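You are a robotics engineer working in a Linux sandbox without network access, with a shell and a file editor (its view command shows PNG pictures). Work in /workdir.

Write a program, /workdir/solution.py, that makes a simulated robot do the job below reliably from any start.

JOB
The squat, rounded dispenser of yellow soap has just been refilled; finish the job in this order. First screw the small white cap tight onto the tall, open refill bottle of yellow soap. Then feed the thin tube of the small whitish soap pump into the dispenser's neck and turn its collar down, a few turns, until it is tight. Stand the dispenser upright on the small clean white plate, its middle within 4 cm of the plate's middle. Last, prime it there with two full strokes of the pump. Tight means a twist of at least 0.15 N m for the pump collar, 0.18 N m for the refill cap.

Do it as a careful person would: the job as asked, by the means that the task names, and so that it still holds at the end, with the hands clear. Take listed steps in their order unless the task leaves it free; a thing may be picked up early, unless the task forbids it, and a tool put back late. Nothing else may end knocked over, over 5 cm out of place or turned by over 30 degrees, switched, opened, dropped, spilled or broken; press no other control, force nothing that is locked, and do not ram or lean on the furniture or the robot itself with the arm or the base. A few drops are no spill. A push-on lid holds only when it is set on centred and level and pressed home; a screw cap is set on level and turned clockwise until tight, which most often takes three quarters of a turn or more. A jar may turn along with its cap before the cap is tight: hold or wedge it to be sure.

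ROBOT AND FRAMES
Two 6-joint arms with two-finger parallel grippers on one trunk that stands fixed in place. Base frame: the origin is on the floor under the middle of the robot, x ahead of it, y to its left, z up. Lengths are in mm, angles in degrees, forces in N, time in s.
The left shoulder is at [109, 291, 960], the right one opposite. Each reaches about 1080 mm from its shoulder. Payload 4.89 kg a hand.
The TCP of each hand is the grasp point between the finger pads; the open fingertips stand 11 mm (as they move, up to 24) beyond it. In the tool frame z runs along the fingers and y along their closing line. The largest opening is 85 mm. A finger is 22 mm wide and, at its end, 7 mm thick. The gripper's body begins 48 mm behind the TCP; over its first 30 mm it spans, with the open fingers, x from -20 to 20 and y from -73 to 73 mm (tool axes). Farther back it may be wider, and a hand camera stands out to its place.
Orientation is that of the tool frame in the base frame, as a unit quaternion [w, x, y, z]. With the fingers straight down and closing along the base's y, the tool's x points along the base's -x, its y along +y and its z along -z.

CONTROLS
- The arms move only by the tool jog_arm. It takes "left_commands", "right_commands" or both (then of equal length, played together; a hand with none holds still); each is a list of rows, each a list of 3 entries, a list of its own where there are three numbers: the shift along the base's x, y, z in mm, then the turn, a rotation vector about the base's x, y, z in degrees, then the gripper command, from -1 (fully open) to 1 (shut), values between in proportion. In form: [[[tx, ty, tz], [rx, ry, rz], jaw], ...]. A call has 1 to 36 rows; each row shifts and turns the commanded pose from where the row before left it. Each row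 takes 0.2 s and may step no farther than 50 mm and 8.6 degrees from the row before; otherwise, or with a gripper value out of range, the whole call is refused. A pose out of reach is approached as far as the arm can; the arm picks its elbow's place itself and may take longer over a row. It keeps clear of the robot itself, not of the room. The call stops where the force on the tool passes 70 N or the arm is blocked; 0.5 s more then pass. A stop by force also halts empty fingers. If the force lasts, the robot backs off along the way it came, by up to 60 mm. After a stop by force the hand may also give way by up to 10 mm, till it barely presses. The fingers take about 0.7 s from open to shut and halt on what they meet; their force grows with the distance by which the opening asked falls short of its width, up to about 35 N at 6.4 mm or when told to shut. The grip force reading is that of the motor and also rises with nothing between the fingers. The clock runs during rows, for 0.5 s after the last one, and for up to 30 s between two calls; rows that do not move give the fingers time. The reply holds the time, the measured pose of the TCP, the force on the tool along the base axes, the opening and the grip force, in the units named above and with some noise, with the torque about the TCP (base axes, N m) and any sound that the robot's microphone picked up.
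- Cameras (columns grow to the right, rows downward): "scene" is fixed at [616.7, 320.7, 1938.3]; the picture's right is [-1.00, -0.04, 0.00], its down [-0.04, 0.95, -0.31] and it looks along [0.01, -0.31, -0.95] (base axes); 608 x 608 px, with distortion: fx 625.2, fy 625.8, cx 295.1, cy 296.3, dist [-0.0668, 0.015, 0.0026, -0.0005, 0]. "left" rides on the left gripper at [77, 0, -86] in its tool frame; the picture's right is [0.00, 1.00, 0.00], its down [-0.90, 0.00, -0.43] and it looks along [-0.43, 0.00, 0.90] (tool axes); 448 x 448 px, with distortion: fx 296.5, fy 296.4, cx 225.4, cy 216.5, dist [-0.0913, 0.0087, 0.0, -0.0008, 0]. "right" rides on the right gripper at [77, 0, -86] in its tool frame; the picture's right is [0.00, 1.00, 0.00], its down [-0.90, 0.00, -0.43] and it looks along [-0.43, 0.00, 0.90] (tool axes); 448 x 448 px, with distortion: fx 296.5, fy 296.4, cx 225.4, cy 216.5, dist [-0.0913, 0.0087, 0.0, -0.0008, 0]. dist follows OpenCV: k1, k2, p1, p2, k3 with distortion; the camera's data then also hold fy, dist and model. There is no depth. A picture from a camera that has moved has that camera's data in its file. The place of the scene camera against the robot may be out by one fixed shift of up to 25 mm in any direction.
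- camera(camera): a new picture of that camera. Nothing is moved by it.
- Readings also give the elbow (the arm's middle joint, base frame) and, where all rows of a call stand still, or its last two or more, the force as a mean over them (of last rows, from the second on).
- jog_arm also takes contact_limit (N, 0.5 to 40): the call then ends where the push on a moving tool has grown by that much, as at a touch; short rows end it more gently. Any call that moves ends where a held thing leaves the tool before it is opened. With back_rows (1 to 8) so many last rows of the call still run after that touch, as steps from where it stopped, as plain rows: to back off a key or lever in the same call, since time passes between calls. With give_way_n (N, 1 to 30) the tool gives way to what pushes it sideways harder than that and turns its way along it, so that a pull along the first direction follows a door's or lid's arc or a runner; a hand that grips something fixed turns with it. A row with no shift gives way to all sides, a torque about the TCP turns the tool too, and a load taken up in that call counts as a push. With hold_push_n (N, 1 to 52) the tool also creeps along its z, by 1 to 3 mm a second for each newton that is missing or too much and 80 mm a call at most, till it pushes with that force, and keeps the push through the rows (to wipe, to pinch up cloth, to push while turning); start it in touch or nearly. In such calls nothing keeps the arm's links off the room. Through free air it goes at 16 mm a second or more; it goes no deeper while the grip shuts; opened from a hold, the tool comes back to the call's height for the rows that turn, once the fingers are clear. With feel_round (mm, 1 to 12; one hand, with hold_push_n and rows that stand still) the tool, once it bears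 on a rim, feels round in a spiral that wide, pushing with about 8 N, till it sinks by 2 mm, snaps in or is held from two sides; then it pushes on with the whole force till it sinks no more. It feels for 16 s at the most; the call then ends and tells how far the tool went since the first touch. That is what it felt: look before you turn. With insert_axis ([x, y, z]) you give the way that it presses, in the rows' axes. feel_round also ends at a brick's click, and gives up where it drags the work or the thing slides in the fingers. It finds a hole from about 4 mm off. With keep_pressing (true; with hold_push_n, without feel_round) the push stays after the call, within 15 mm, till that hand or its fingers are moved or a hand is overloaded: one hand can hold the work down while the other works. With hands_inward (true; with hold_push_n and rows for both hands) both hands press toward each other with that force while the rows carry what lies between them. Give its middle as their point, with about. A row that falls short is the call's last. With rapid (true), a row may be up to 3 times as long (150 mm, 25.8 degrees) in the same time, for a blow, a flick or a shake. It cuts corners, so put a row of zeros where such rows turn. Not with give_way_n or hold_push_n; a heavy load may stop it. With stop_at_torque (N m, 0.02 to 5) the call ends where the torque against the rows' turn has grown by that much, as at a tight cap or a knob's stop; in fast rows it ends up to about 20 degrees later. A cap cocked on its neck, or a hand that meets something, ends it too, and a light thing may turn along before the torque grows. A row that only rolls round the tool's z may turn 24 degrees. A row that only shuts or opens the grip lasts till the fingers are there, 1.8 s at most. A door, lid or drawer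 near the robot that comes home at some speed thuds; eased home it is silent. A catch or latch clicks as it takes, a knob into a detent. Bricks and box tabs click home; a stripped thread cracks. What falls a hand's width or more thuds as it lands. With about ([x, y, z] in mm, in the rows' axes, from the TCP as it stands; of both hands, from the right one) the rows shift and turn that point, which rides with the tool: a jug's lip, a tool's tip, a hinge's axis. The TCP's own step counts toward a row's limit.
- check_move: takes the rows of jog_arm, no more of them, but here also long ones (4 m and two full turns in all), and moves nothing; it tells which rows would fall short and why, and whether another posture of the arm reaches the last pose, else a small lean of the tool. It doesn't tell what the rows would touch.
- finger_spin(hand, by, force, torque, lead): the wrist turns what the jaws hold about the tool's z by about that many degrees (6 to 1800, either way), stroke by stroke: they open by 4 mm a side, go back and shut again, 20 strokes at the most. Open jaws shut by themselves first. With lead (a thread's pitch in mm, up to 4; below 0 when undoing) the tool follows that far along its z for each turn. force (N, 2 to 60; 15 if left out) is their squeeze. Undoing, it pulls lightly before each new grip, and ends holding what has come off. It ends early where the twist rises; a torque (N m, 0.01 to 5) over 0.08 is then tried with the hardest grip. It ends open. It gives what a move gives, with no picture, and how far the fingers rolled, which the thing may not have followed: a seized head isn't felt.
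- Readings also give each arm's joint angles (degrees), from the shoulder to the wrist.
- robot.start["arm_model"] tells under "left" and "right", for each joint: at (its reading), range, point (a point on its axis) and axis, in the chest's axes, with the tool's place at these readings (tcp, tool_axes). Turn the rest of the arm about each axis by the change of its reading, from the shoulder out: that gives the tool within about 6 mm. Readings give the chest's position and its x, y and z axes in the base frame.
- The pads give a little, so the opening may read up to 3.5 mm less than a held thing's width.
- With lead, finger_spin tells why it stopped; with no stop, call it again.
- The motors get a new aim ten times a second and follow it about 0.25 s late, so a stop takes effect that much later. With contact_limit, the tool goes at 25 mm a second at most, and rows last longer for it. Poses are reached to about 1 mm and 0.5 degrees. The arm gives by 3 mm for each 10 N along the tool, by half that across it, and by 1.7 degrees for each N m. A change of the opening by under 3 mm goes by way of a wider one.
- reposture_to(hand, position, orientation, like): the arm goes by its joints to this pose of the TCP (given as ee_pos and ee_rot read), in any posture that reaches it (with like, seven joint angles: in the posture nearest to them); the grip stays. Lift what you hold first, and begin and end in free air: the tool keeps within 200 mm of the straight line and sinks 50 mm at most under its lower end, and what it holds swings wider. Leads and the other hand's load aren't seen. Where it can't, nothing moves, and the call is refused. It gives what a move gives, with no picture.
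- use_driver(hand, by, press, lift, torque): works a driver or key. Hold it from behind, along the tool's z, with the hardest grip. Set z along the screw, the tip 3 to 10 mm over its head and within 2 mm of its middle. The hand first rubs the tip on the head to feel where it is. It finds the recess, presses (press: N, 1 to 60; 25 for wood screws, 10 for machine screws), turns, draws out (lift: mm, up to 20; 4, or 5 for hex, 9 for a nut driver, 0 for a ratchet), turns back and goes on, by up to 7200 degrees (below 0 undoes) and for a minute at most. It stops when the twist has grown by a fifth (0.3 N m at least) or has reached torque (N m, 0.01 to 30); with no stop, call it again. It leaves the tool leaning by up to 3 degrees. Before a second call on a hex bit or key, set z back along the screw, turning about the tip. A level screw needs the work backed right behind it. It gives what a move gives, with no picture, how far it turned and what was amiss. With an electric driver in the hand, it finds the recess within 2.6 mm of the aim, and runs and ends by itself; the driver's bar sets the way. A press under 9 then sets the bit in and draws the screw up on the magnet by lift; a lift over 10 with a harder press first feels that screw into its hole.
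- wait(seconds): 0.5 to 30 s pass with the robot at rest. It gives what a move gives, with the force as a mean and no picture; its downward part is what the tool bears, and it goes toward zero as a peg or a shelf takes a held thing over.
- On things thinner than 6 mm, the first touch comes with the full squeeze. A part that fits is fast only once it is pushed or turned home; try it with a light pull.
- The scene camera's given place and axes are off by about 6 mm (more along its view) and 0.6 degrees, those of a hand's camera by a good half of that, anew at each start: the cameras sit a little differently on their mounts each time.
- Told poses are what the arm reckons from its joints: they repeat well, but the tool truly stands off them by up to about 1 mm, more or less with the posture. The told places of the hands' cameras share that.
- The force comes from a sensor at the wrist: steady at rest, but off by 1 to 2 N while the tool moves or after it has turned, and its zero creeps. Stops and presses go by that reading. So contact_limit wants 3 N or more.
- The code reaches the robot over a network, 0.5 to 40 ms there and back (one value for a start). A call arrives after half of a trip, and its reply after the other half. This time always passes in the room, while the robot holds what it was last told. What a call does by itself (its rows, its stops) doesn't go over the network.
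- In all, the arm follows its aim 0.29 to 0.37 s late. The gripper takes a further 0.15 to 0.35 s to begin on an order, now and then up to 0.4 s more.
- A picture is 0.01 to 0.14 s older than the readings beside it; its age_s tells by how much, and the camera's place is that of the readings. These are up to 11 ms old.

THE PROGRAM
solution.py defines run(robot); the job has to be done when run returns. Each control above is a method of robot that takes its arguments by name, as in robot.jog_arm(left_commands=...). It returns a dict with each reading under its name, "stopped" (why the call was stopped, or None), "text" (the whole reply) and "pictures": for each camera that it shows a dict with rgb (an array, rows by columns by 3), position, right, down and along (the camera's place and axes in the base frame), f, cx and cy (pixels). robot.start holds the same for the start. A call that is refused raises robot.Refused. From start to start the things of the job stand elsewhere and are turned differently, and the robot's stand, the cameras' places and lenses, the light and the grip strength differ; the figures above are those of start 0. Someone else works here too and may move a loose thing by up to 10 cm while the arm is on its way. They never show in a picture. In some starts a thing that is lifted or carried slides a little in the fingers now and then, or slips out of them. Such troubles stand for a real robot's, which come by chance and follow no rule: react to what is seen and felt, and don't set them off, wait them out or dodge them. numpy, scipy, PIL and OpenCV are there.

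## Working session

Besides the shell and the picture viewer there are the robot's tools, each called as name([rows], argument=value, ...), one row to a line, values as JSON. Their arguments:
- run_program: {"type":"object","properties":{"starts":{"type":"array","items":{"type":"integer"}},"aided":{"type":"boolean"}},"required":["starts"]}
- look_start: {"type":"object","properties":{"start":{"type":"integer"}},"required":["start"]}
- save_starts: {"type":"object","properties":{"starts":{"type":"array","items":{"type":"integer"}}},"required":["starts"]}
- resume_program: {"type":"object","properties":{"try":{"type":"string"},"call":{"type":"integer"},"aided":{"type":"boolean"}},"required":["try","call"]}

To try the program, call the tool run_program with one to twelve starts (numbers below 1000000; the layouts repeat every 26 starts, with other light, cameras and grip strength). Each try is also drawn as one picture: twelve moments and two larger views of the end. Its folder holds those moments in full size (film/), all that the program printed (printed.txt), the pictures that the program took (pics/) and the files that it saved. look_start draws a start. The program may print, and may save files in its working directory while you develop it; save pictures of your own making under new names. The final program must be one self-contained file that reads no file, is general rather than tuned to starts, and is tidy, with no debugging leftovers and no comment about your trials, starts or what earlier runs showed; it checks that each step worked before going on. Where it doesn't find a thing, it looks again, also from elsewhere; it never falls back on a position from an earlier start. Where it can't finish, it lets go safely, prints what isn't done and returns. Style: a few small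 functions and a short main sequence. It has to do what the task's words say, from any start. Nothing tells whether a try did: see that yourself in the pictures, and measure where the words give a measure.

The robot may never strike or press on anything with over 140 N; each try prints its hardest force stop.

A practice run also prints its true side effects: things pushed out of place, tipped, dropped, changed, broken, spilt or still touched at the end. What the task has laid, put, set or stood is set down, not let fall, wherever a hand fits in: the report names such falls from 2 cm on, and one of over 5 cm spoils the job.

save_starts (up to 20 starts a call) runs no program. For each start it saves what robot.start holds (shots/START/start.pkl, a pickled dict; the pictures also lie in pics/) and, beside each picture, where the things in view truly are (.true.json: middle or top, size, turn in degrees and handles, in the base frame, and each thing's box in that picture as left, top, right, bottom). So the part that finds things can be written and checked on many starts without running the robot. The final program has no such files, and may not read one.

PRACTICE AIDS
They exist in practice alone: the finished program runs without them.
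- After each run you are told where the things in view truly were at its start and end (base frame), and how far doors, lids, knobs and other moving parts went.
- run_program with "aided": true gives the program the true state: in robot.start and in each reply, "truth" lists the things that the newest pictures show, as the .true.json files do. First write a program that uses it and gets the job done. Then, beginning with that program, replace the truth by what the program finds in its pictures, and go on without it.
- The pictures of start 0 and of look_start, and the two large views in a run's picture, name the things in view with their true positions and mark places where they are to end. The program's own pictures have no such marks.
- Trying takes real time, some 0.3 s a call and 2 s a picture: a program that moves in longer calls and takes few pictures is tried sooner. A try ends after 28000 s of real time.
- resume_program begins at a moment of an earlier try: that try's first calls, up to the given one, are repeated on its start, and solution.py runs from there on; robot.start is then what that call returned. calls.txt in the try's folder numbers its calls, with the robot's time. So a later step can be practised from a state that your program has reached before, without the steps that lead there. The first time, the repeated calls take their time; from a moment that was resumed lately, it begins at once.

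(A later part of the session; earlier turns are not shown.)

View /workdir/v/a.png

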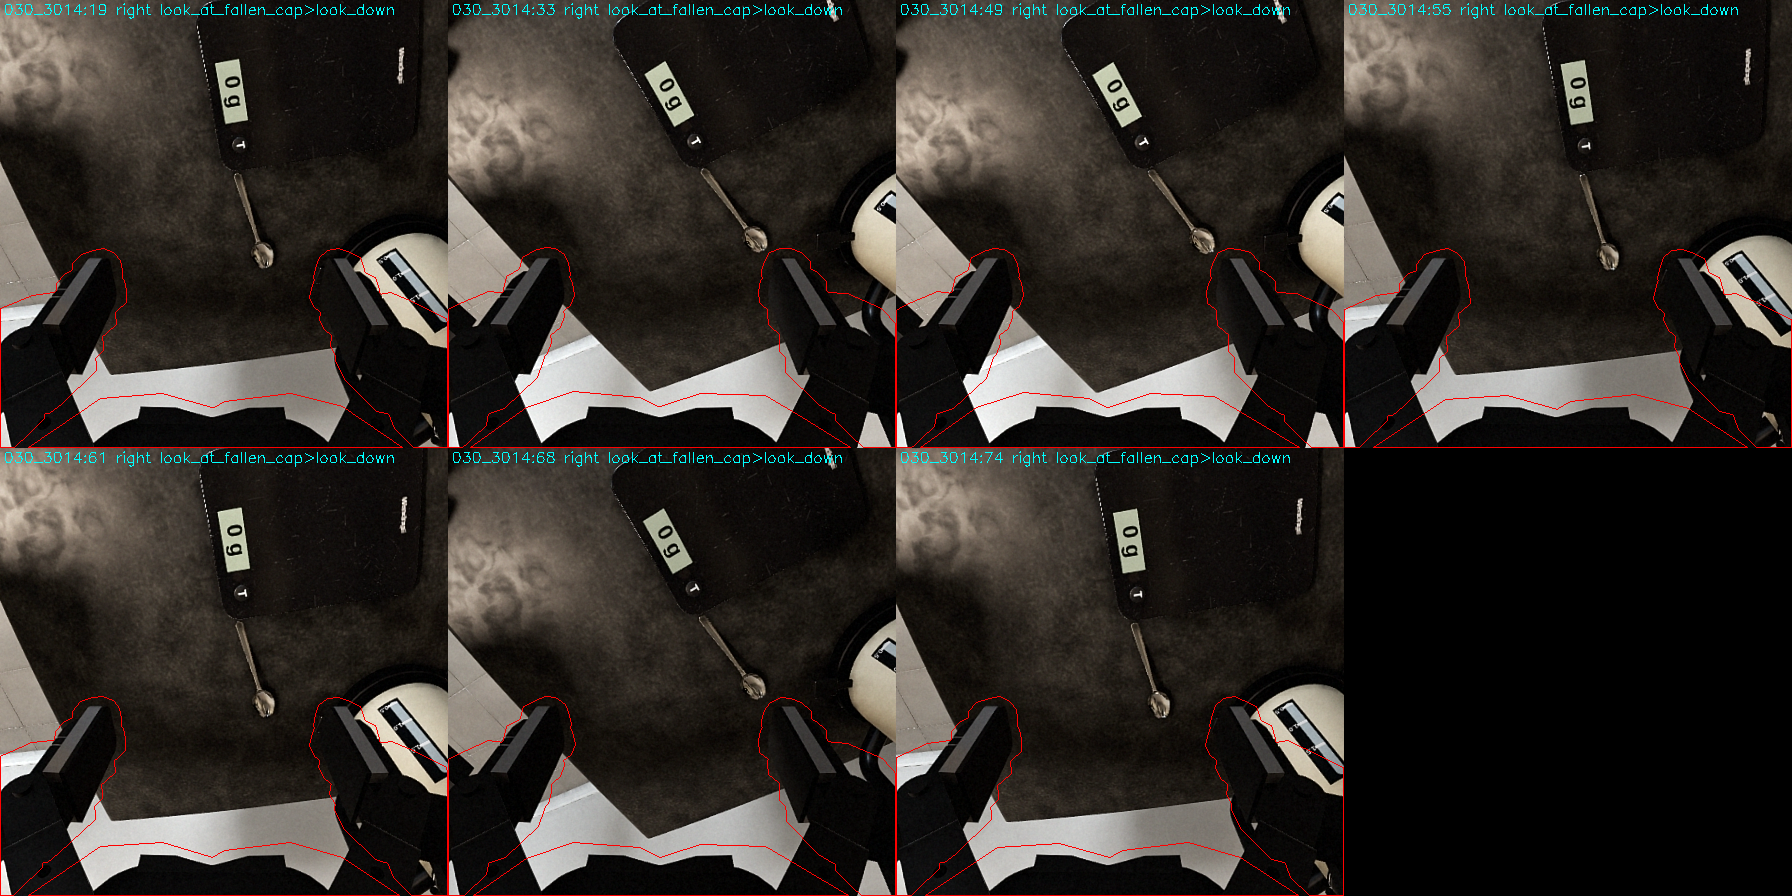

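```bash
cd /workdir && cat mk.sh && wc -l src/*.py && cat src/a_geom.py src/b_vision.py
```

```text
#!/bin/bash
cd /workdir; cat src/[a-e]_*.py > dev/vis.py
if [ "$1" = final ]; then cp dev/vis.py solution.py; else cat dev/vis.py dev/hook.py $1 > solution.py; fi
python3 -c "import solution"
  149 src/a_geom.py
  308 src/b_vision.py
  153 src/c_arm.py
  236 src/d_plan.py
  465 src/e_steps.py
 1311 total
"""Cap the refill bottle, fit the pump to the soap dispenser, stand it on the plate and prime it.

Lengths are in mm, angles in degrees. Poses are 4 x 4 matrices, in the base frame unless said
otherwise. Room is reckoned with spheres, as rows of x, y, z and radius.
"""
from contextlib import suppress
from copy import copy
from dataclasses import dataclass
from functools import cached_property, lru_cache
from itertools import combinations, product

import cv2
import numpy as np
from numpy.linalg import inv, norm
from scipy.optimize import least_squares
from scipy.spatial.distance import cdist
from scipy.spatial.transform import Rotation

COUNTER = 900.0
PITCH = 3.0  # of both threads
HANDS = ("left", "right")
X, Y, Z = np.eye(3)


class Trouble(Exception):
    """A step did not work out."""


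# ---------------------------------------------------------------- geometry

def shift(vector):
    pose = np.eye(4)
    pose[:3, 3] = vector
    return pose


def turn(vector):
    pose = np.eye(4)
    pose[:3, :3] = cv2.Rodrigues(np.radians(np.array(vector, float)))[0]
    return pose


def at(pose):
    return pose[:3, 3]


def apply(pose, points):
    return points @ pose[:3, :3].T + at(pose)


def turn_between(start, end):
    return Rotation.from_matrix(end[:3, :3] @ start[:3, :3].T).as_rotvec(degrees=True)


def turn_about(point, vector):
    return shift(point) @ turn(vector) @ shift(-point)


def bearing(vector):
    return np.degrees(np.arctan2(vector[1], vector[0]))


def aim(point, heading, lean=0, short=0):
    """Tool pose `short` before a point, the fingers leaning from straight down toward a heading."""
    return shift(point) @ turn(heading * Z) @ turn((180 - lean) * Y) @ shift(-short * Z)


def set_down(pose, before):
    """A pose made to rest on the counter in the way that the thing rested before."""
    return shift(at(pose - before) * (1, 1, 0)) @ turn_about(at(before), turn_between(before, pose) * Z) @ before


def beads(start, end, radius, count):
    return np.linspace([*start, radius], [*end, radius], count)


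def placed(pose, spheres):
    return np.column_stack([apply(pose, spheres[:, :3]), spheres[:, 3]])


def gap(some, others):
    return (cdist(some[:, :3], others[:, :3]) - some[:, 3:] - others[:, 3]).min()


# ---------------------------------------------------------------- the things

def rings(*sections):
    """Points of a convex part with level oval sections, each (z, radius) or (z, half x, half y)."""
    angle = np.linspace(0, 2 * np.pi, 40, endpoint=False)
    return np.vstack([np.outer(np.cos(angle), half[0] * X) + np.outer(np.sin(angle), half[-1] * Y) + z * Z
                      for z, *half in sections])


def rods(radius, *corners):
    """Convex parts of a bent rod."""
    ball = radius * rings((-1, 0), (-0.7, 0.7), (0, 1), (0.7, 0.7), (1, 0))[::4]
    return [np.vstack([ball + start, ball + end]) for start, end in zip(corners, corners[1:])]


@dataclass
class Shape:
    """A thing in its own frame: z is its axis, x its long side or nozzle."""
    colour: str
    parts: list                  # convex parts that show this colour
    spheres: np.ndarray
    widths: tuple = ()           # where it is gripped
    top: float = 0
    rests: tuple = (np.eye(4),)  # ways to lie on the counter
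    round: bool = True


TUBE_END = np.array([1.7, 3.5, -107])
SHAPES = {
    "bottle": Shape("yellow", [rings((0, 31), (6, 33.5), (90, 33.5))],
                    np.vstack([beads(20 * Z, 130 * Z, 35, 7), beads(160 * Z, 176 * Z, 20, 2)]), (65.5,), 186),
    "dispenser": Shape("yellow", [rings((1, 26.5, 15.5), (25, 34.5, 19.5), (50, 40, 23), (71, 44, 24.5))],
                       np.vstack([beads((x / 2, 0, 22), (x, 0, 90), 25, 4) for x in (-21, 21)]
                                 + [beads(80 * Z, 108 * Z, 25, 2)]), (47.5, 24), 128.5, round=False),
    "cap": Shape("white", [rings((0, 16.4), (16.5, 16.4), (17.8, 15.5))], beads(9 * Z, 9 * Z, 18, 1), (32.5,), 18,
                 (np.eye(4), shift(16.4 * Z) @ turn(90 * Y))),
    "pump": Shape("white",
                  [rings((1, 13.8), (16, 13.8), (19, 12.4), (23, 8)), rings((23, 5.9), (36, 5.9)),
                   rings((36, 5.9), (40, 11.2), (44, 11.2)), rings((-20, 5.5), (0, 5.5)),
                   *rods(3, (10, 0, 39.5), (26, 0, 38.5), (37, 0, 34.5)),
                   *rods(2, (0, 0, -20), (0, 0, -62), TUBE_END)],
                  np.vstack([beads(8 * Z, 34 * Z, 16, 3), beads(-105 * Z, -15 * Z, 7, 8),
                             beads((20, 0, 39), (33, 0, 36), 6, 2)]), (28,), 44,
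                  tuple(shift(14 * Z) @ turn(-90 * Y) @ turn(roll * Z) for roll in (-107, 107)), round=False),
    "plate": Shape("white", [rings((19, 100))],
                   np.insert(rings((5, 86), (-3, 65))[::2], 3, 16, axis=1)),
    "funnel": Shape("blue", [rings((0, 57), (8, 57), (75, 9)), rings((75, 9), (125, 5))],
                    np.array([[0, 0, 0, 62], [0, 0, 45, 32], [0, 0, 85, 16], [0, 0, 115, 14]], float)),
}


@dataclass
class Closure:
    """What is screwed onto a vessel."""
    part: str
    mouth: float  # the radius of the vessel's opening
    depth: float  # how far it sinks over the neck before the thread takes it
    hover: tuple  # from there to where its lowest tip is clear over the neck
    leans: tuple  # of the fingers that pick it up


CLOSURES = {"bottle": Closure("cap", 12.3, 11.7, (0, 0, 32), (0, 15, 28, 40)),
            "dispenser": Closure("pump", 10, 7, (-1.7, -3.5, 132), (25,))}


# ---------------------------------------------------------------- vision

class View:
    """A picture with its camera's pose; `fix` corrects the told pose, `cover` hides a part of it."""

    def __init__(self, picture, fix=np.eye(4), cover=()):
        self.picture, self.fix, self.cover = picture, fix, cover
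        told = shift(picture["position"])
        told[:3, :3] = np.column_stack([picture[axis] for axis in ("right", "down", "along")])
        self.pose = told @ fix
        self.lens = np.array([[picture["f"], 0, picture["cx"]],
                              [0, picture.get("fy", picture["f"]), picture["cy"]], Z])
        self.distortion = np.array(picture.get("dist", np.zeros(5)), float)

    def pixels(self, points):
        local = (points - at(self.pose)) @ self.pose[:3, :3]
        x, y = np.clip(local[..., :2] / np.maximum(local[..., 2:], 1), -1.3, 1.3).T
        k1, k2, p1, p2, k3 = self.distortion
        square = x * x + y * y
        gain = 1 + square * (k1 + square * (k2 + square * k3)) + 2 * (p1 * y + p2 * x)
        bent = np.array([x * gain + p2 * square, y * gain + p1 * square]).T
        return bent * self.lens.diagonal()[:2] + self.lens[:2, 2]

    def on_level(self, pixels, height):
        pixels = np.array(pixels, float).reshape(-1, 1, 2)
        flat = cv2.undistortPoints(pixels, self.lens, self.distortion) if len(pixels) else pixels
        rays = np.insert(flat[:, 0], 2, 1, axis=1) @ self.pose[:3, :3].T
        return at(self.pose) + rays * (height - self.pose[2, 3]) / np.minimum(rays[:, 2:], -1e-3)

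    @cached_property
    def layers(self):
        """How white, yellow and blue each pixel is, and whether the sight there is clear."""
        rgb = cv2.GaussianBlur(np.array(self.picture["rgb"], np.float32), (0, 0), 0.7) + 1
        grey = rgb.mean(axis=2)
        plain = (grey > np.percentile(grey, 30)) & (grey <= np.percentile(grey, 90))
        red, green, blue = np.moveaxis(rgb / np.median(rgb[plain] / grey[plain, None], axis=0), 2, 0)
        clear = np.ones_like(grey)
        for *centre, radius in self.cover:
            if (centre - at(self.pose)) @ self.pose[:3, 2] > radius:
                rim = self.pixels(rods(radius + 3, centre, centre)[0])
                cv2.fillConvexPoly(clear, cv2.convexHull(rim.astype(np.int32)), 0)
        less, more = np.minimum(red, green), np.maximum(red, green)
        tint, light = (less - blue) / (more + 40), (red + green) / 510
        return {"white": np.minimum(green, blue) / 255, "blue": np.clip((blue - red) / (blue + 40) * 2.5 - 0.4, 0, 1),
                "tint": tint, "yellow": np.clip(tint * 3, 0, 0.8) * (less - blue > 0.45 * (more - blue)),
                "light": light, "shade": np.log(light + 0.04) / 8, "clear": clear}

    def read(self, layer, pixels):
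        pixels = pixels.astype(np.float32)
        return cv2.remap(self.layers[layer], pixels[..., 0], pixels[..., 1], cv2.INTER_LINEAR)


def outline(view, shape, pose):
    """Points of a shape that lie on its outline in the picture, and the outward normals there."""
    hulls, points, normals, owners = [], [], [], []
    for owner, part in enumerate(shape.parts):
        flat = view.pixels(apply(pose, part)).astype(np.float32)
        loop = cv2.convexHull(flat, returnPoints=False)[:, 0]
        hulls.append(flat[loop])
        loop = np.append(loop, loop[0])
        sides = np.diff(flat[loop], axis=0) + 1e-6
        way = np.append(0, np.cumsum(norm(sides, axis=1)))
        stops = np.arange(0, way[-1], max(2, way[-1] / 150))
        side = np.searchsorted(way, stops, "right").clip(1, len(sides)) - 1
        points += list(np.transpose([np.interp(stops, way, column) for column in part[loop].T]))
        normals += list(sides[side, ::-1] * (1, -1) / norm(sides[side], axis=1, keepdims=True))
        owners += [owner] * len(stops)
    points, normals = np.array(points), np.array(normals)
    outer = [all(cv2.pointPolygonTest(hull, pixel, True) < -1.5 for index, hull in enumerate(hulls) if index != owner)
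             for pixel, owner in zip(view.pixels(apply(pose, points)), owners)]
    return points[outer], normals[outer]


def edges(view, shape, pose, reach):
    """For the outline points in clear sight: point, normal, best edge within reach and its strength."""
    points, normals = outline(view, shape, pose)
    if not len(points):
        return points, normals, normals, np.zeros(0)
    pixels = view.pixels(apply(pose, points))
    steps = np.arange(-reach - 1, reach + 1.1, 0.5)
    lines = pixels[:, None] + normals[:, None] * steps[:, None]
    light, colour, clear = view.read("light", lines), view.read(shape.colour, lines), view.read("clear", lines) > 0.99
    drops = sum(np.maximum(values[:, :-4] - values[:, 4:], 0) for values in (light, colour / 3))
    drops *= clear[:, :-4] & clear[:, 4:]
    steps = steps[2:-2]
    best = np.argmax(drops / (light[:, 4:] + 0.4) * (1 - 0.5 * (steps / reach) ** 2), axis=1)
    weights = drops ** 2 * (abs(steps - steps[best, None]) <= 1.5) + 1e-12
    offsets = weights @ steps / weights.sum(axis=1)
    seen = clear[:, clear.shape[1] // 2]
    found = pixels + normals * offsets[:, None]
    seen &= seen.mean() > 0.45
    return points[seen], normals[seen], found[seen], drops[np.arange(len(best)), best][seen]


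def fit(view, shape, pose, freedom, reaches=(4, 3, 3)):
    """Pull a pose onto the picture's edges. Gives it with the share of its outline that lies on one.

    Each row of `freedom` is a likely shift and turn; `reaches` tells how many pixels far each round looks.
    """
    def moved(amounts):
        change = amounts @ freedom
        return shift(change[:3]) @ turn_about(at(pose), change[3:]) @ pose

    def misses(amounts):
        return ((view.pixels(apply(moved(amounts), points)) - found) * normals).sum(axis=1)

    amounts = np.zeros(len(freedom))
    for reach in reaches:
        points, normals, found, strength = edges(view, shape, moved(amounts), reach)
        if len(points) < 12:
            return pose, 0.0
        weights = np.minimum(strength / 0.08, 1)
        amounts = least_squares(lambda trial: np.append(misses(trial) * weights, trial), amounts,
                                loss="cauchy", f_scale=reach / 4, max_nfev=12).x
    tolerance = 0.8 + 0.02 * min(cv2.minAreaRect(found.astype(np.float32))[1])
    return moved(amounts), np.mean((abs(misses(amounts)) < tolerance) & (strength > 0.04))


def guesses(view, shape):
    """Resting poses whose outline is about that of a patch of the shape's colour, the likeliest first."""
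    compass = rings((0, 1))[::2, :2].T
    points = np.vstack(shape.parts)[::3]
    ranked = []
    for level, rest in product((0.24, 0.3, 0.38, 0.48, 0.6, 0.75), shape.rests):
        patches = (view.layers[shape.colour] * view.layers["clear"] > level).astype(np.uint8)
        middle = apply(rest, (points.min(axis=0) + points.max(axis=0)) / 2)
        yaws = [0] if shape.round and abs(rest[2, 2]) > 0.9 else range(0, 360, 10)
        for patch in cv2.findContours(patches, cv2.RETR_LIST, cv2.CHAIN_APPROX_NONE)[0]:
            if len(patch) < 25:
                continue
            extent = (patch[:, 0] @ compass).max(axis=0)
            spot = view.on_level(compass @ extent / 10, COUNTER + middle[2])[0]
            size = np.ptp(points, axis=0).max() * view.lens[0, 0] / norm(spot - at(view.pose))
            if not (440 < spot[0] < 1100 and abs(spot[1]) < 700 and 0.4 < np.ptp(patch, axis=0).max() / size < 1.8):
                continue
            for yaw in yaws:
                pose = shift(spot) @ turn(yaw * Z) @ shift(-middle) @ rest
                own = (view.pixels(apply(pose, points)) @ compass).max(axis=0)
                miss = abs(extent - own - compass @ (extent - own) @ compass / 10).mean() / size
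                if miss < 0.13:
                    ranked.append((miss, shift(spot - view.on_level(compass @ own / 10, spot[2])[0]) @ pose))
    return [pose for _, pose in sorted(ranked, key=lambda entry: entry[0])]


def on_counter(shape, pose):
    """The freedom of a thing that rests on the counter."""
    upright = shape.round and abs(pose[2, 2]) > 0.9
    return np.diag([20.0, 20, 0, 0, 0, 20])[[0, 1] if upright else [0, 1, 5]]


def differ(name, pose, other, tolerance):
    """Whether two poses of a thing put any of its bulk this far apart."""
    some, others = (placed(each, SHAPES[name].spheres)[:, :3] for each in (pose, other))
    return cdist(some, others).min(axis=1).max() > tolerance


def best_fit(view, name, poses, freedom=on_counter):
    """The best of the fits that begin at the first few of these poses, and its quality."""
    shape, tried = SHAPES[name], []
    for pose in poses:
        if len(tried) < 8 and all(differ(name, pose, other, 7) for other in tried):
            tried.append(pose)
    fits = [fit(view, shape, pose, freedom(shape, pose), reaches)
            for pose in tried for reaches in ((4, 3, 3), (12, 8, 5, 3, 3))]
    return max(fits, key=lambda entry: entry[1], default=(None, 0))


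def looks_hollow(view, pose):
    """Whether a cap that lies flat is as dark in its middle as the counter around it."""
    circles = apply(pose, np.array([rings((9, 2)), rings((9, 28))]))
    middle, around = np.median(view.read("white", view.pixels(circles)), axis=1)
    return middle < 1.6 * around


def find(view, name, known):
    """The pose of a thing that rests on the counter, or None. `known` has the last poses of all things."""
    shape, last = SHAPES[name], [known[name]] if name in known else []
    pose, quality = best_fit(view, name, last)
    if quality < 0.85:
        rivals = [placed(place, SHAPES[other].spheres) for other, place in known.items()
                  if other not in (name, "plate") and fit(view, SHAPES[other], place, np.eye(6)[:2])[1] > 0.7]
        free = [guess for guess in guesses(view, shape)
                if all(gap(placed(guess, shape.spheres), rival) > -15 for rival in rivals)]
        pose, quality = best_fit(view, name, last + free)
    if quality < (0.8 if shape.colour == "white" else 0.55):
        return None
    if last and name == "dispenser" and pose[:3, 0] @ last[0][:3, 0] < 0:
        return pose @ turn(180 * Z)
    if name == "cap" and abs(pose[2, 2]) > 0.9 and looks_hollow(view, pose) != (pose[2, 2] < 0):
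        return pose @ turn_about(9 * Z, 180 * X)
    return pose


def match(view, layer, pose, inner, outer, reach):
    """The shift across a pose's axis at which its inner points read most above its outer ones, and a score up to 1."""
    steps = np.linspace(-reach, reach, 81)
    offsets = np.array(list(product(steps, steps, [0])))
    high, low = (view.read(layer, view.pixels(apply(pose, points + offsets[:, None]))) for points in (inner, outer))
    scores = np.tanh((high - low) / 0.04).mean(axis=1)
    return offsets[scores.argmax()], scores.max()


def find_mouth(view, vessel, pose):
    """A vessel's pose as told by its open mouth, a disc of deeper yellow; None if that does not show."""
    height, radius = SHAPES[vessel].top - 7, CLOSURES[vessel].mouth
    offset, score = match(view, "tint", pose, rings((height, radius - 0.7)), rings((height, radius + 0.7)), 10)
    return pose @ shift(offset) if score > 0.65 else None


def find_held_pump(view, pose):
    """The pose of a held pump, by the white ring on its collar and the end of its tube, and how well they show."""
    ring, ring_score = match(view, "shade", pose, rings((24, 7.5), (24, 5.2)), rings((24, 8.9), (24, 3.8)), 10)
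    pose = pose @ shift(ring)
    tube = np.linspace((0.8, 1.6, -82), TUBE_END, 8)
    end, end_score = match(view, "shade", pose, np.vstack([tube, tube, TUBE_END + rings((0, 0))]),
                           np.vstack([tube + 3.3 * X, tube - 3.3 * X, TUBE_END + rings((0, 3.5))]), 16)
    tilt = np.degrees(np.cross(end, Z) / (24 - TUBE_END[2]))
    return pose @ turn_about(24 * Z, tilt), end_score if ring_score > 0.3 else 0


def find_held_cap(view, pose):
    """The pose of a held cap, by its outline, and whether that shows well near the expected place."""
    seen, quality = best_fit(view, "cap", [pose], lambda *_: 2 * np.eye(6)[:3])
    return seen, quality > 0.75 and not differ("cap", seen, pose, 9)


def soap_level(view, pose):
    """How high the soap seems to stand at the near end of a dispenser that is thought to be at this pose."""
    end, heights = 44 * np.sign((at(view.pose) - at(pose)) @ pose[:3, 0]), np.arange(25, 85, 0.5)
    pixels = view.pixels(apply(pose, np.array([[(end, y, z) for y in range(-6, 7)] for z in heights])))
    paleness = np.median(np.log((view.read("white", pixels) + 0.01) ** 2 / view.read("light", pixels)), axis=1)
    return heights[np.argmax(paleness[4:] - paleness[:-4]) + 2]


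def grid(xs, ys, height=COUNTER):
    return np.insert(np.dstack(np.meshgrid(xs, ys)).astype(float), 2, height, axis=2)


def find_edge(view):
    """The x of the dark counter's front edge."""
    xs = np.arange(380, 680, 4)
    shade = view.read("shade", view.pixels(grid(xs, np.arange(-360, 440, 4))))
    return xs[np.argmax(np.median(shade[:, :-3] - shade[:, 3:], axis=0)) + 2]


def find_clutter(view, known, edge):
    """Spheres over the back of the counter, wherever it is out of sight or shows something pale and unknown."""
    points = grid(edge + np.arange(60, 600, 4), np.arange(-600, 700, 4), COUNTER + 50)
    pixels, depth = view.pixels(points), points[..., 0] - edge
    shade, unknown = view.read("shade", pixels), View(view.picture, view.fix, known).read("clear", pixels)
    pale = cv2.blur((shade > np.median(shade[60:260, :50]) + 0.09) * unknown, (7, 7)) > 0.3
    taken = (pale & (depth > 250)) | ((view.read("clear", pixels) < 1) & (depth > 330))
    spots = points[::7, ::7][taken[::7, ::7]]
    return np.vstack([np.insert(spots + z * Z, 3, 30, axis=1) for z in (-20, 30)])


def grain_map(view, ground):
    """The counter's fine grain at a grid of points, and where nothing else is near."""
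    pixels = view.pixels(ground)
    shade = 8 * view.read("shade", pixels)
    grain = cv2.GaussianBlur(shade, (0, 0), 1) - cv2.GaussianBlur(shade, (0, 0), 5)
    bare = (view.read("clear", pixels) > 0.99) & (abs(grain) < 0.3)
    return grain, cv2.erode(bare.astype(np.uint8), np.ones((37, 37)))


def grain_matches(one, two, centre):
    """The pixels at which two views show the same spots of the counter."""
    steps, slack, pairs = np.arange(-320.0, 320), 52, []
    ground = grid(centre[0] + steps, centre[1] + steps)
    (grain, bare), (other_grain, other_bare) = grain_map(one, ground), grain_map(two, ground)
    for row, column in product(range(70, 571, 25), repeat=2):
        if bare[row, column] and other_bare[row, column]:
            scores = cv2.matchTemplate(cv2.getRectSubPix(other_grain, (33 + 2 * slack,) * 2, (column, row)),
                                       cv2.getRectSubPix(grain, (33, 33), (column, row)), cv2.TM_CCOEFF_NORMED)
            _, top, _, (u, v) = cv2.minMaxLoc(scores)
            if top > 0.65 and 0 < u < 2 * slack and 0 < v < 2 * slack:
                before, after = scores[[v, v - 1], [u - 1, u]], scores[[v, v + 1], [u + 1, u]]
                offset = np.array([u, v]) - slack + (before - after) / (before + after - 2 * top - 1e-9) / 2
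                pairs.append([ground[row, column], ground[row, column] + np.append(offset, 0)])
    pairs = np.reshape(pairs, (-1, 2, 3))
    return one.pixels(pairs[:, 0]), two.pixels(pairs[:, 1])


def solve_fix(misses, likely_shift, likely_turn):
    """The correction of a camera's told pose that leaves the least misses, in pixels."""
    def fix(amounts):
        return shift(likely_shift * amounts[:3]) @ turn(likely_turn * amounts[3:])

    def all_misses(amounts):
        return np.append(misses(fix(amounts)), amounts / 2)

    rough = least_squares(all_misses, np.zeros(6), loss="soft_l1").x
    exact = fix(least_squares(all_misses, rough, loss="cauchy", f_scale=0.7).x)
    if (norm(misses(exact), axis=1) < 1).sum() < 40:
        raise Trouble("the cameras' views of the counter do not agree")
    return exact


def mount_fix(views, centre):
    """The correction of a hand camera's told pose that makes its views of the counter agree."""
    def misses(fix):
        return np.vstack([View(two.picture, fix).pixels(View(one.picture, fix).on_level(first, COUNTER)) - second
                          for one, two, first, second in matches])

    matches = [(one, two, *grain_matches(one, two, centre)) for one, two in combinations(views, 2)]
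    return solve_fix(misses, 4, 0.3)
```

```bash
cd /workdir && cat src/c_arm.py src/d_plan.py
```

```text
# ---------------------------------------------------------------- the arms

SHOULDER = np.array([60.0, 420.0, 960.0])  # of the left arm; the right one is its mirror image
JOINT_RANGE = np.array([[-110, -85, 16, -55, 28, -166], [110, 100, 155, 260, 138, 166]])
CAMERA = np.array([77.0, 0.0, -86.0])  # in the tool frame
OPEN = 85.0
STILL = np.zeros(6)
ASKED_STOPS = ("force on the tool changed", "torque grew", "it sank")


@lru_cache
def hand_spheres(opening):
    """The fingers and the rest of the hand, in the tool frame."""
    tip, half = np.interp(opening, (0, 30, 48, 66, OPEN), (24, 23, 21, 17, 11)), opening / 2
    finger = np.vstack([beads((x, half + 4, tip - 5), (x, half + 5, tip - 29), 7, 3) for x in (-5, 5)]
                       + [beads((0, half + 11, tip - 38), (0, half + 20, tip - 54), 15, 2), [0, 52, -76, 20]])
    body = [[0, 12, -72, 26], [0, -12, -72, 26], [83, 0, -96, 20], [52, 0, -114, 20], [-42, 0, -92, 20]]
    return np.vstack([finger, finger * (1, -1, 1, 1)]), np.vstack([body, beads(-118 * Z, -250 * Z, 42, 5)])


def gape(name):
    """How wide the fingers open to take a thing."""
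    return min(SHAPES[name].widths[0] + 24, OPEN)


def line(start, end, pace=45):
    """Poses along the straight way from one pose to another, a row apart."""
    way, swing = at(end) - at(start), turn_between(start, end)
    count = int(max(norm(way) / pace, norm(swing) / 8)) + 1
    return [shift(way * part) @ turn_about(at(start), swing * part) @ start for part in np.arange(1, count + 1) / count]


def path(poses, pace=45):
    return [pose for start, end in zip(poses, poses[1:]) for pose in line(start, end, pace)]


def thinned(poses):
    """Every third pose, ending on the last."""
    return poses[::-3][::-1]


class Arm:
    """One arm. `load` names what it holds, `hold` is that thing's pose in the tool frame.

    While a cap or pump is in the air, `source` is the tool pose at which it was picked up.
    """

    def __init__(self, robot, readings, side):
        self.robot, self.readings, self.side = robot, readings, side
        self.mirror = np.array([1, 1 if side == "left" else -1, 1])
        self.rest = aim((370, 450, 1200) * self.mirror, 0)
        self.opening, self.camera_fix = OPEN, np.eye(4)
        self.load = self.hold = self.source = None

    def read(self, name):
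        return np.array(self.readings[f"{self.side}_{name}"], float)

    @property
    def pose(self):
        swing = Rotation.from_quat(np.roll(self.read("ee_rot"), -1)).as_rotvec(degrees=True)
        return shift(self.read("ee_pos")) @ turn(swing)

    def posture(self, pose):
        """The joint angles that give a tool pose, and the spheres of the arm's links then."""
        across, _, along = pose[:3, :3].T * self.mirror
        wrist = at(pose) * self.mirror - 242 * along - SHOULDER
        pan = np.arctan2(wrist[1], wrist[0]) + np.arcsin(134 / max(norm(wrist[:2]), 134))
        out, aside, _ = turn(np.degrees(pan) * Z)[:3, :3].T
        dip = np.arctan2(-along @ out, -along[2])
        link = np.cos(dip) * out - np.sin(dip) * Z
        knee = wrist - 100 * link
        bend = np.arccos(np.clip(((knee @ out) ** 2 + knee[2] ** 2 - 425 ** 2 - 392 ** 2) / (2 * 425 * 392), -1, 1))
        lift = np.arctan2(knee @ out, knee[2]) - np.arctan2(392 * np.sin(bend), 425 + 392 * np.cos(bend))
        roll = np.arctan2(np.cross(link, across) @ along, -link @ across)
        elbow = 425 * (np.sin(lift) * out + np.cos(lift) * Z)
        links = np.vstack([beads(elbow, knee + 127 * aside, 50, 8), beads(knee + 150 * aside, knee, 48, 4),
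                           beads(knee - 20 * link, wrist, 48, 3), beads(-138 * aside, elbow - 138 * aside, 68, 5)])
        links[:, :3] = (links[:, :3] + SHOULDER) * self.mirror
        return np.degrees([pan, lift, bend, lift + bend - dip, np.arccos(-along @ aside), roll]), links

    def spheres(self, pose, opening=None):
        hand = hand_spheres(self.opening if opening is None else opening)
        return np.vstack([placed(pose, np.vstack(hand)), self.posture(pose)[1]])

    def sleeve(self, pose):
        """The spheres of the arm's links, with the distance that the robot keeps from them."""
        return self.posture(pose)[1] + (0, 0, 0, 18)

    def zone(self, pose, opening=None):
        """The spheres that the other arm has to keep out of."""
        return np.vstack([self.spheres(pose, opening), self.sleeve(pose)])

    def easy_heading(self, point):
        """The heading of the downward tool at which the wrist is in the middle of its roll."""
        return self.posture(aim(point, 0))[0][0] * self.mirror[1]

    def check_grip(self):
        name, width = self.load, round(float(self.read("width")))
        if name and width < self.opening - 8:
            self.opening, self.load = max(width, 0), name if width > 0 else None
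            raise Trouble(f"the {name} has slipped")

    def jog(self, steps, squeeze=False, **options):
        """Play steps of shift and turn. Tells whether a stop that was asked for ended them."""
        jaw = 1.0 if squeeze or self.load else 1 - 2 * self.opening / OPEN
        rows = [[step[:3], step[3:], jaw] for step in np.array(steps, float).tolist()]
        for first in range(0, len(rows), 36):
            self.readings.update(self.robot.jog_arm(**{f"{self.side}_commands": rows[first:first + 36]}, **options))
            self.check_grip()
            stopped = self.readings["stopped"]
            if stopped and not any(words in stopped for words in ASKED_STOPS):
                raise Trouble(f"the {self.side} arm: {stopped}")
            if "out of reach" in self.readings["text"]:
                raise Trouble(f"the {self.side} arm fell short")
            if stopped:
                return True
        return False

    def move(self, *waypoints, pace=45, **options):
        poses = [self.pose] + path([self.pose, *waypoints], pace)
        steps = [[*(at(end) - at(start)), *turn_between(start, end)] for start, end in zip(poses, poses[1:])]
        return self.jog(steps + [STILL] * 2, **options)

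    def lower(self, depth, limit=4):
        """Go down gently until something is touched. Tells whether it was."""
        return self.move(shift(-depth * Z) @ self.pose, pace=2, contact_limit=limit)

    def roll(self, angle, pace=22, **options):
        count = int(abs(angle) / pace) + 1
        return self.jog([[0, 0, 0, 0, 0, angle / count]] * count, **options)

    def open(self, opening=OPEN):
        self.opening, self.load = opening, None
        self.jog([STILL])

    def note_hold(self, pose):
        """Note where the held thing is. Along their closing line, the fingers centre it."""
        self.hold = inv(self.pose) @ pose
        self.hold[1, 3] = 0

    def close(self, name, pose):
        """Grip the thing that is at this pose."""
        self.jog([STILL], squeeze=True)
        self.opening, self.load, self.source = round(float(self.read("width"))), name, None
        self.note_hold(pose)
        if min(abs(self.opening - width) for width in SHAPES[name].widths) > 4:
            raise Trouble(f"the fingers did not close on the {name}")

    def release(self, back=80):
        self.open(gape(self.load))
        self.move(self.pose @ shift(-back * Z), pace=15)


# ---------------------------------------------------------------- room to move

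ENOUGH, AMPLE = 8.0, 25.0  # room around the arm: the least that will do, and beyond which more is no better
BACK = shift(-80 * Z)      # from a grip to where the hand looks before it goes in
LOW, HIGH = 8.0, 32.0      # how high a vessel is lifted: over bare counter, over the plate's rim
LEVEL_LEANS = (65, 58)     # of fingers that grip a vessel below its cap or pump
NOTHING = np.zeros((0, 4))


class Cell:
    """The robot and what it knows: `things` has the poses of those that stand or lie on the counter."""

    def __init__(self, robot):
        readings = dict(robot.start)
        self.robot, self.arms = robot, [Arm(robot, readings, side) for side in HANDS]
        self.things, self.doubted, self.mounted = {}, {}, {}  # mounted: the pose of its cap or pump on a vessel
        self.edge, self.clutter, self.scene_fix = 450.0, NOTHING, np.eye(4)
        self.margin, self.turned, self.strokes, self.homes = 0, 0, 0, {}

    def other(self, arm):
        return self.arms[1 - self.arms.index(arm)]

    def nearest(self, point):
        return self.arms[int(point[1] < 0)]

    def view(self, arm=None):
        camera, fix = (arm.side, arm.camera_fix) if arm else ("scene", self.scene_fix)
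        cover = np.vstack([each.spheres(each.pose) for each in self.arms])
        return View(self.robot.camera(camera=camera)["pictures"][camera], fix, cover)

    def bulk(self, name, pose):
        spheres = SHAPES[name].spheres
        if name in self.mounted:
            spheres = np.vstack([spheres, placed(self.mounted[name], SHAPES[CLOSURES[name].part].spheres)])
        return placed(pose, spheres)

    def obstacles(self, *but):
        things = [self.bulk(name, pose) for name, pose in self.things.items() if name not in but]
        return np.vstack([self.clutter, *things])

    def room(self, arm, poses, obstacles, opening=None, load=NOTHING):
        """The least gap around an arm on its way through tool poses; minus infinity where it cannot go."""
        angles = np.array([arm.posture(pose)[0] for pose in [arm.pose, *poses]])
        spare = np.minimum(angles - JOINT_RANGE[0], JOINT_RANGE[1] - angles)
        if spare[1:].min() < min(self.margin, spare[0].min()) or (abs(np.diff(angles[1:], axis=0)) > 90).any():
            return -np.inf
        spheres = np.vstack([part for pose in poses for part in (arm.spheres(pose, opening), placed(pose, load))])
        x, _, z, radius = spheres[(spheres[:, 0] > 250) & (spheres[:, 3] >= 20)].T
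        cabinet = np.maximum(self.edge + 350 - x, 1390 - z)
        return min(gap(spheres, obstacles) - self.margin, (np.minimum(z - COUNTER + 5, cabinet) - radius).min())


def choose(options, room, purpose, least=ENOUGH):
    """Of (cost, option) pairs, the option that has the most room left after its cost."""
    best, top = None, -np.inf
    for cost, option in sorted(options, key=lambda entry: entry[0]):
        if AMPLE - cost <= top:
            break
        space = min(room(option), AMPLE)
        if space >= least and space - cost > top:
            best, top = option, space - cost
    if best is None:
        raise Trouble(f"there is no room to {purpose}")
    return best


def possible(planner, *arguments):
    """A planner's plan, or None if it finds no room."""
    with suppress(Trouble):
        return planner(*arguments)
    return None


def travel(cell, arm, goal):
    """Bring the tool to a pose by a short way that is clear of the things and the other arm."""
    other, start = cell.other(arm), arm.pose
    if not other.load and goal is not arm.rest and gap(arm.spheres(goal), other.spheres(other.pose)) < 100:
        travel(cell, other, other.rest)
    obstacles = np.vstack([cell.obstacles(arm.load), other.zone(other.pose)])
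    load = cell.bulk(arm.load, arm.hold) if arm.load else NOTHING
    routes, roll = [[start, goal]], (arm.posture(start)[0][5] + arm.posture(goal)[0][5]) / 2 * arm.mirror[1]
    for height in COUNTER + np.array([160, 240, 320, 390]):
        up, over = (shift(max(height - pose[2, 3], 0) * Z) @ pose for pose in (start, goal))
        routes += [[start, up, goal], [start, over, goal], [start, up, over, goal]]
        for point in np.linspace((at(up) + at(over)) / 2, at(arm.rest), 4)[:3]:
            routes.append([start, up, aim(point, arm.easy_heading(point) + roll), over, goal])

    def room(route):
        space = cell.room(arm, path(route)[:-1] or [goal], obstacles, load=load)
        return min(space, 5 * space)

    least = min(room([start] * 3), 0) - 20
    arm.move(*choose([(len(path(route)) / 2, route) for route in routes], room, f"move the {arm.side} arm", least)[1:])


def grips(name, pose, leans):
    """Tool poses that grip a thing, each with its cost, which grows along `leans`."""
    for cost, lean in enumerate(leans):
        if name == "cap":
            beyond = (10.5 - 11 * np.sin(np.radians(abs(lean)))) / np.cos(np.radians(lean))
            poses = [aim(at(pose) + 14 * Z, heading, lean, 23 - beyond) for heading in range(0, 360, 15)]
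        elif name == "pump":
            poses = [aim(apply(pose, 14 * Z), bearing(-pose[:3, 2]), lean, 15) @ turn(roll * Z) for roll in (0, 180)]
        elif name == "bottle":
            poses = [aim(at(pose) + 92 * Z, heading, lean, 5) for heading in range(0, 360, 10)]
        elif lean == "neck":
            poses = [aim(at(pose) + 137 * Z, heading) for heading in range(0, 360, 30)]
        else:
            poses = [pose @ aim((80 - lean / 8) * Z, heading, lean, 12) for heading in (0, 180)]
        yield from ((3 * cost, grip) for grip in poses)


def approach(grip):
    """Tool poses on the way into a grip."""
    return [shift(120 * Z) @ grip @ BACK, grip @ BACK, grip]


def strain(arm, pose):
    """A small cost for a wrist far from its middle or a stretched arm."""
    _, _, bend, _, sway, roll = arm.posture(pose)[0]
    return (roll / 80) ** 2 + ((sway - 90) / 40) ** 2 + max(40 - bend, 0) / 5


@dataclass
class Plan:
    """Tool poses for closing a vessel: one arm holds it, the other picks its part up and sets it on."""
    holder: Arm
    worker: Arm
    hold: np.ndarray
    pick: np.ndarray = None
    put: np.ndarray = None


def best_grip(cell, arm, name, leans, obstacles):
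    options = [(cost + strain(arm, grip), grip) for cost, grip in grips(name, cell.things[name], leans)]
    return choose(options, lambda grip: cell.room(arm, approach(grip), obstacles, gape(name)), f"grip the {name}")


def plan_closing(cell, vessel, holder, worker):
    closure = CLOSURES[vessel]
    part, neck = closure.part, at(cell.things[vessel]) + (SHAPES[vessel].top - closure.depth) * Z
    around = cell.obstacles(vessel, part)
    turning = [aim(neck + 25 * Z, worker.easy_heading(neck) + roll) for roll in range(-120, 121, 30)]
    if cell.room(worker, [*turning, shift((SHAPES[part].top + 15) * Z) @ turning[-1]], around, gape(part)) < ENOUGH:
        raise Trouble(f"there is no room to turn the {part}")
    hold = best_grip(cell, holder, vessel, LEVEL_LEANS, np.vstack([cell.obstacles(vessel), worker.sleeve(turning[0])]))
    if vessel in cell.mounted:
        return Plan(holder, worker, hold)
    held = holder.zone(hold, SHAPES[vessel].widths[0])
    pick = best_grip(cell, worker, part, closure.leans, np.vstack([cell.obstacles(part), held]))

    def room(put):
        way = path([put @ shift(-45 * Z), put, shift(closure.hover) @ put])
        return cell.room(worker, way, np.vstack([around, held]), gape(part))

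    puts = [shift(neck) @ turn(yaw * Z) @ inv(cell.things[part]) @ pick for yaw in range(0, 360, 5)]
    options = [(strain(worker, put), put) for put in puts]
    return Plan(holder, worker, hold, pick, choose(options, room, f"set the {part} on"))


def plan_either_way(cell, vessel):
    """A plan for closing a vessel where it stands, rather by the arm that is nearer to its part."""
    near = cell.nearest(at(cell.things.get(CLOSURES[vessel].part, cell.things[vessel])))
    far = cell.other(near)
    return possible(plan_closing, cell, vessel, far, near) or plan_closing(cell, vessel, near, far)


def plan_carry(cell, name, targets, lift):
    """The arm and its tool poses, from grip to release, that bring a vessel to one of the target poses."""
    pose, obstacles, up = cell.things[name], cell.obstacles(name), shift(lift * Z)
    leans = LEVEL_LEANS if name == "bottle" or name in cell.mounted else (0, 25, 45, 60, "neck")
    starts = [(cost + strain(arm, grip), arm, grip) for arm in cell.arms for cost, grip in grips(name, pose, leans)
              if cell.room(arm, approach(grip), obstacles, gape(name)) > ENOUGH]
    options = []
    for (cost, arm, grip), target, detour in product(starts, targets, (0, 110, -110)):
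        end = target @ inv(pose) @ grip
        middle = shift((at(end) - at(grip)) / 2 + detour * turn(bearing(at(end) - at(grip)) * Z)[:3, 1])
        middle = middle @ turn_about(at(grip), turn_between(grip, end) / 2) @ grip
        if detour == 0 or middle[0, 3] > cell.edge + 70:
            cost += strain(arm, end) + norm(turn_between(grip, end)) / 40 + abs(detour) / 30
            options.append((cost, (arm, [grip, up @ grip, up @ middle, up @ end, end])))

    def room(option):
        arm, way = option
        swept = np.vstack([cell.bulk(name, each @ inv(way[0]) @ pose) for each in path(way[1:])])
        return min(cell.room(arm, [way[0], *path(way), *approach(way[-1])[::-1]], obstacles, gape(name)),
                   gap(swept, cell.obstacles(name, "plate") if lift == HIGH else obstacles))

    return choose(options, room, f"carry the {name}")


def plan_press(cell):
    """The arm that presses the pump's head with the side of its shut fingers, and its poses before and over it."""
    head, obstacles, options = at(cell.things["dispenser"]) + 161 * Z, cell.obstacles("dispenser"), []
    for arm, heading, lean in product(cell.arms, range(-80, 81, 10), (35, 45, 55)):
        over = aim(head + 20 * Z, heading, lean) @ shift((-11, 0, -24))
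        way = [shift(-90 * turn(heading * Z)[:3, 0]) @ over, over, shift(-40 * Z) @ over]
        options.append((abs(lean - 45) / 5 + strain(arm, over) + len(line(arm.pose, over)) / 4, (arm, *way)))
    return choose(options, lambda option: cell.room(option[0], option[1:], obstacles), "press the pump")[:3]


def ways_home(name, pose, home):
    """Costs and tool poses at grip and release that bring a cap or pump back to where it first lay."""
    yaw = 0 if SHAPES[name].round else bearing(home[:3, 2]) - bearing(pose[:3, 2])
    for (cost, pick), skew in product(grips(name, pose, (0, 20, -20, 40)), (0, 25, -25)):
        yield cost + abs(skew) / 5, pick, shift(at(home - pose)) @ turn_about(at(pose), (yaw + skew) * Z) @ pick


def quarter_turns(pose, home):
    """Costs and tool poses at grip and release that tip the cap from its top on its side, or from there upright.

    Where it is left on its side, the grip for the next turn is given too.
    """
    def tool(point, toward, lean):
        return aim(point, toward, lean, 19 if lean else 12) @ turn(roll * Z)

    headings, facing = range(0, 360, 30), bearing(-pose[:3, 2])
    for y, heading, roll in product((0, -120, 120), headings, (0, 180)):
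        spot = at(home) + (0, y, 16)
        if pose[2, 2] < -0.9:
            for first in headings:
                yield 0, tool(apply(pose, 4 * Z), first, 45), tool(spot, heading, -45), tool(spot, heading, 45)
        else:
            yield 0, tool(apply(pose, 14 * Z), facing, 45), tool(spot - 2 * Z, heading, -45)
            yield 50, tool(apply(pose, 9 * Z), facing, 0), tool(spot, heading, 0), tool(spot, heading, 45)


def plan_transfer(cell, name, ways):
    """The arm and its tool poses at grip and release for one of these ways to move a cap or pump."""
    def room(option):
        return min(cell.room(option[0], approach(grip), cell.obstacles(name), gape(name)) for grip in option[1:])

    return choose([(cost + sum(strain(arm, pose) for pose in poses), (arm, *poses))
                   for (cost, *poses), arm in product(ways, cell.arms)], room, f"get at the {name}", least=-4)[:3]
```

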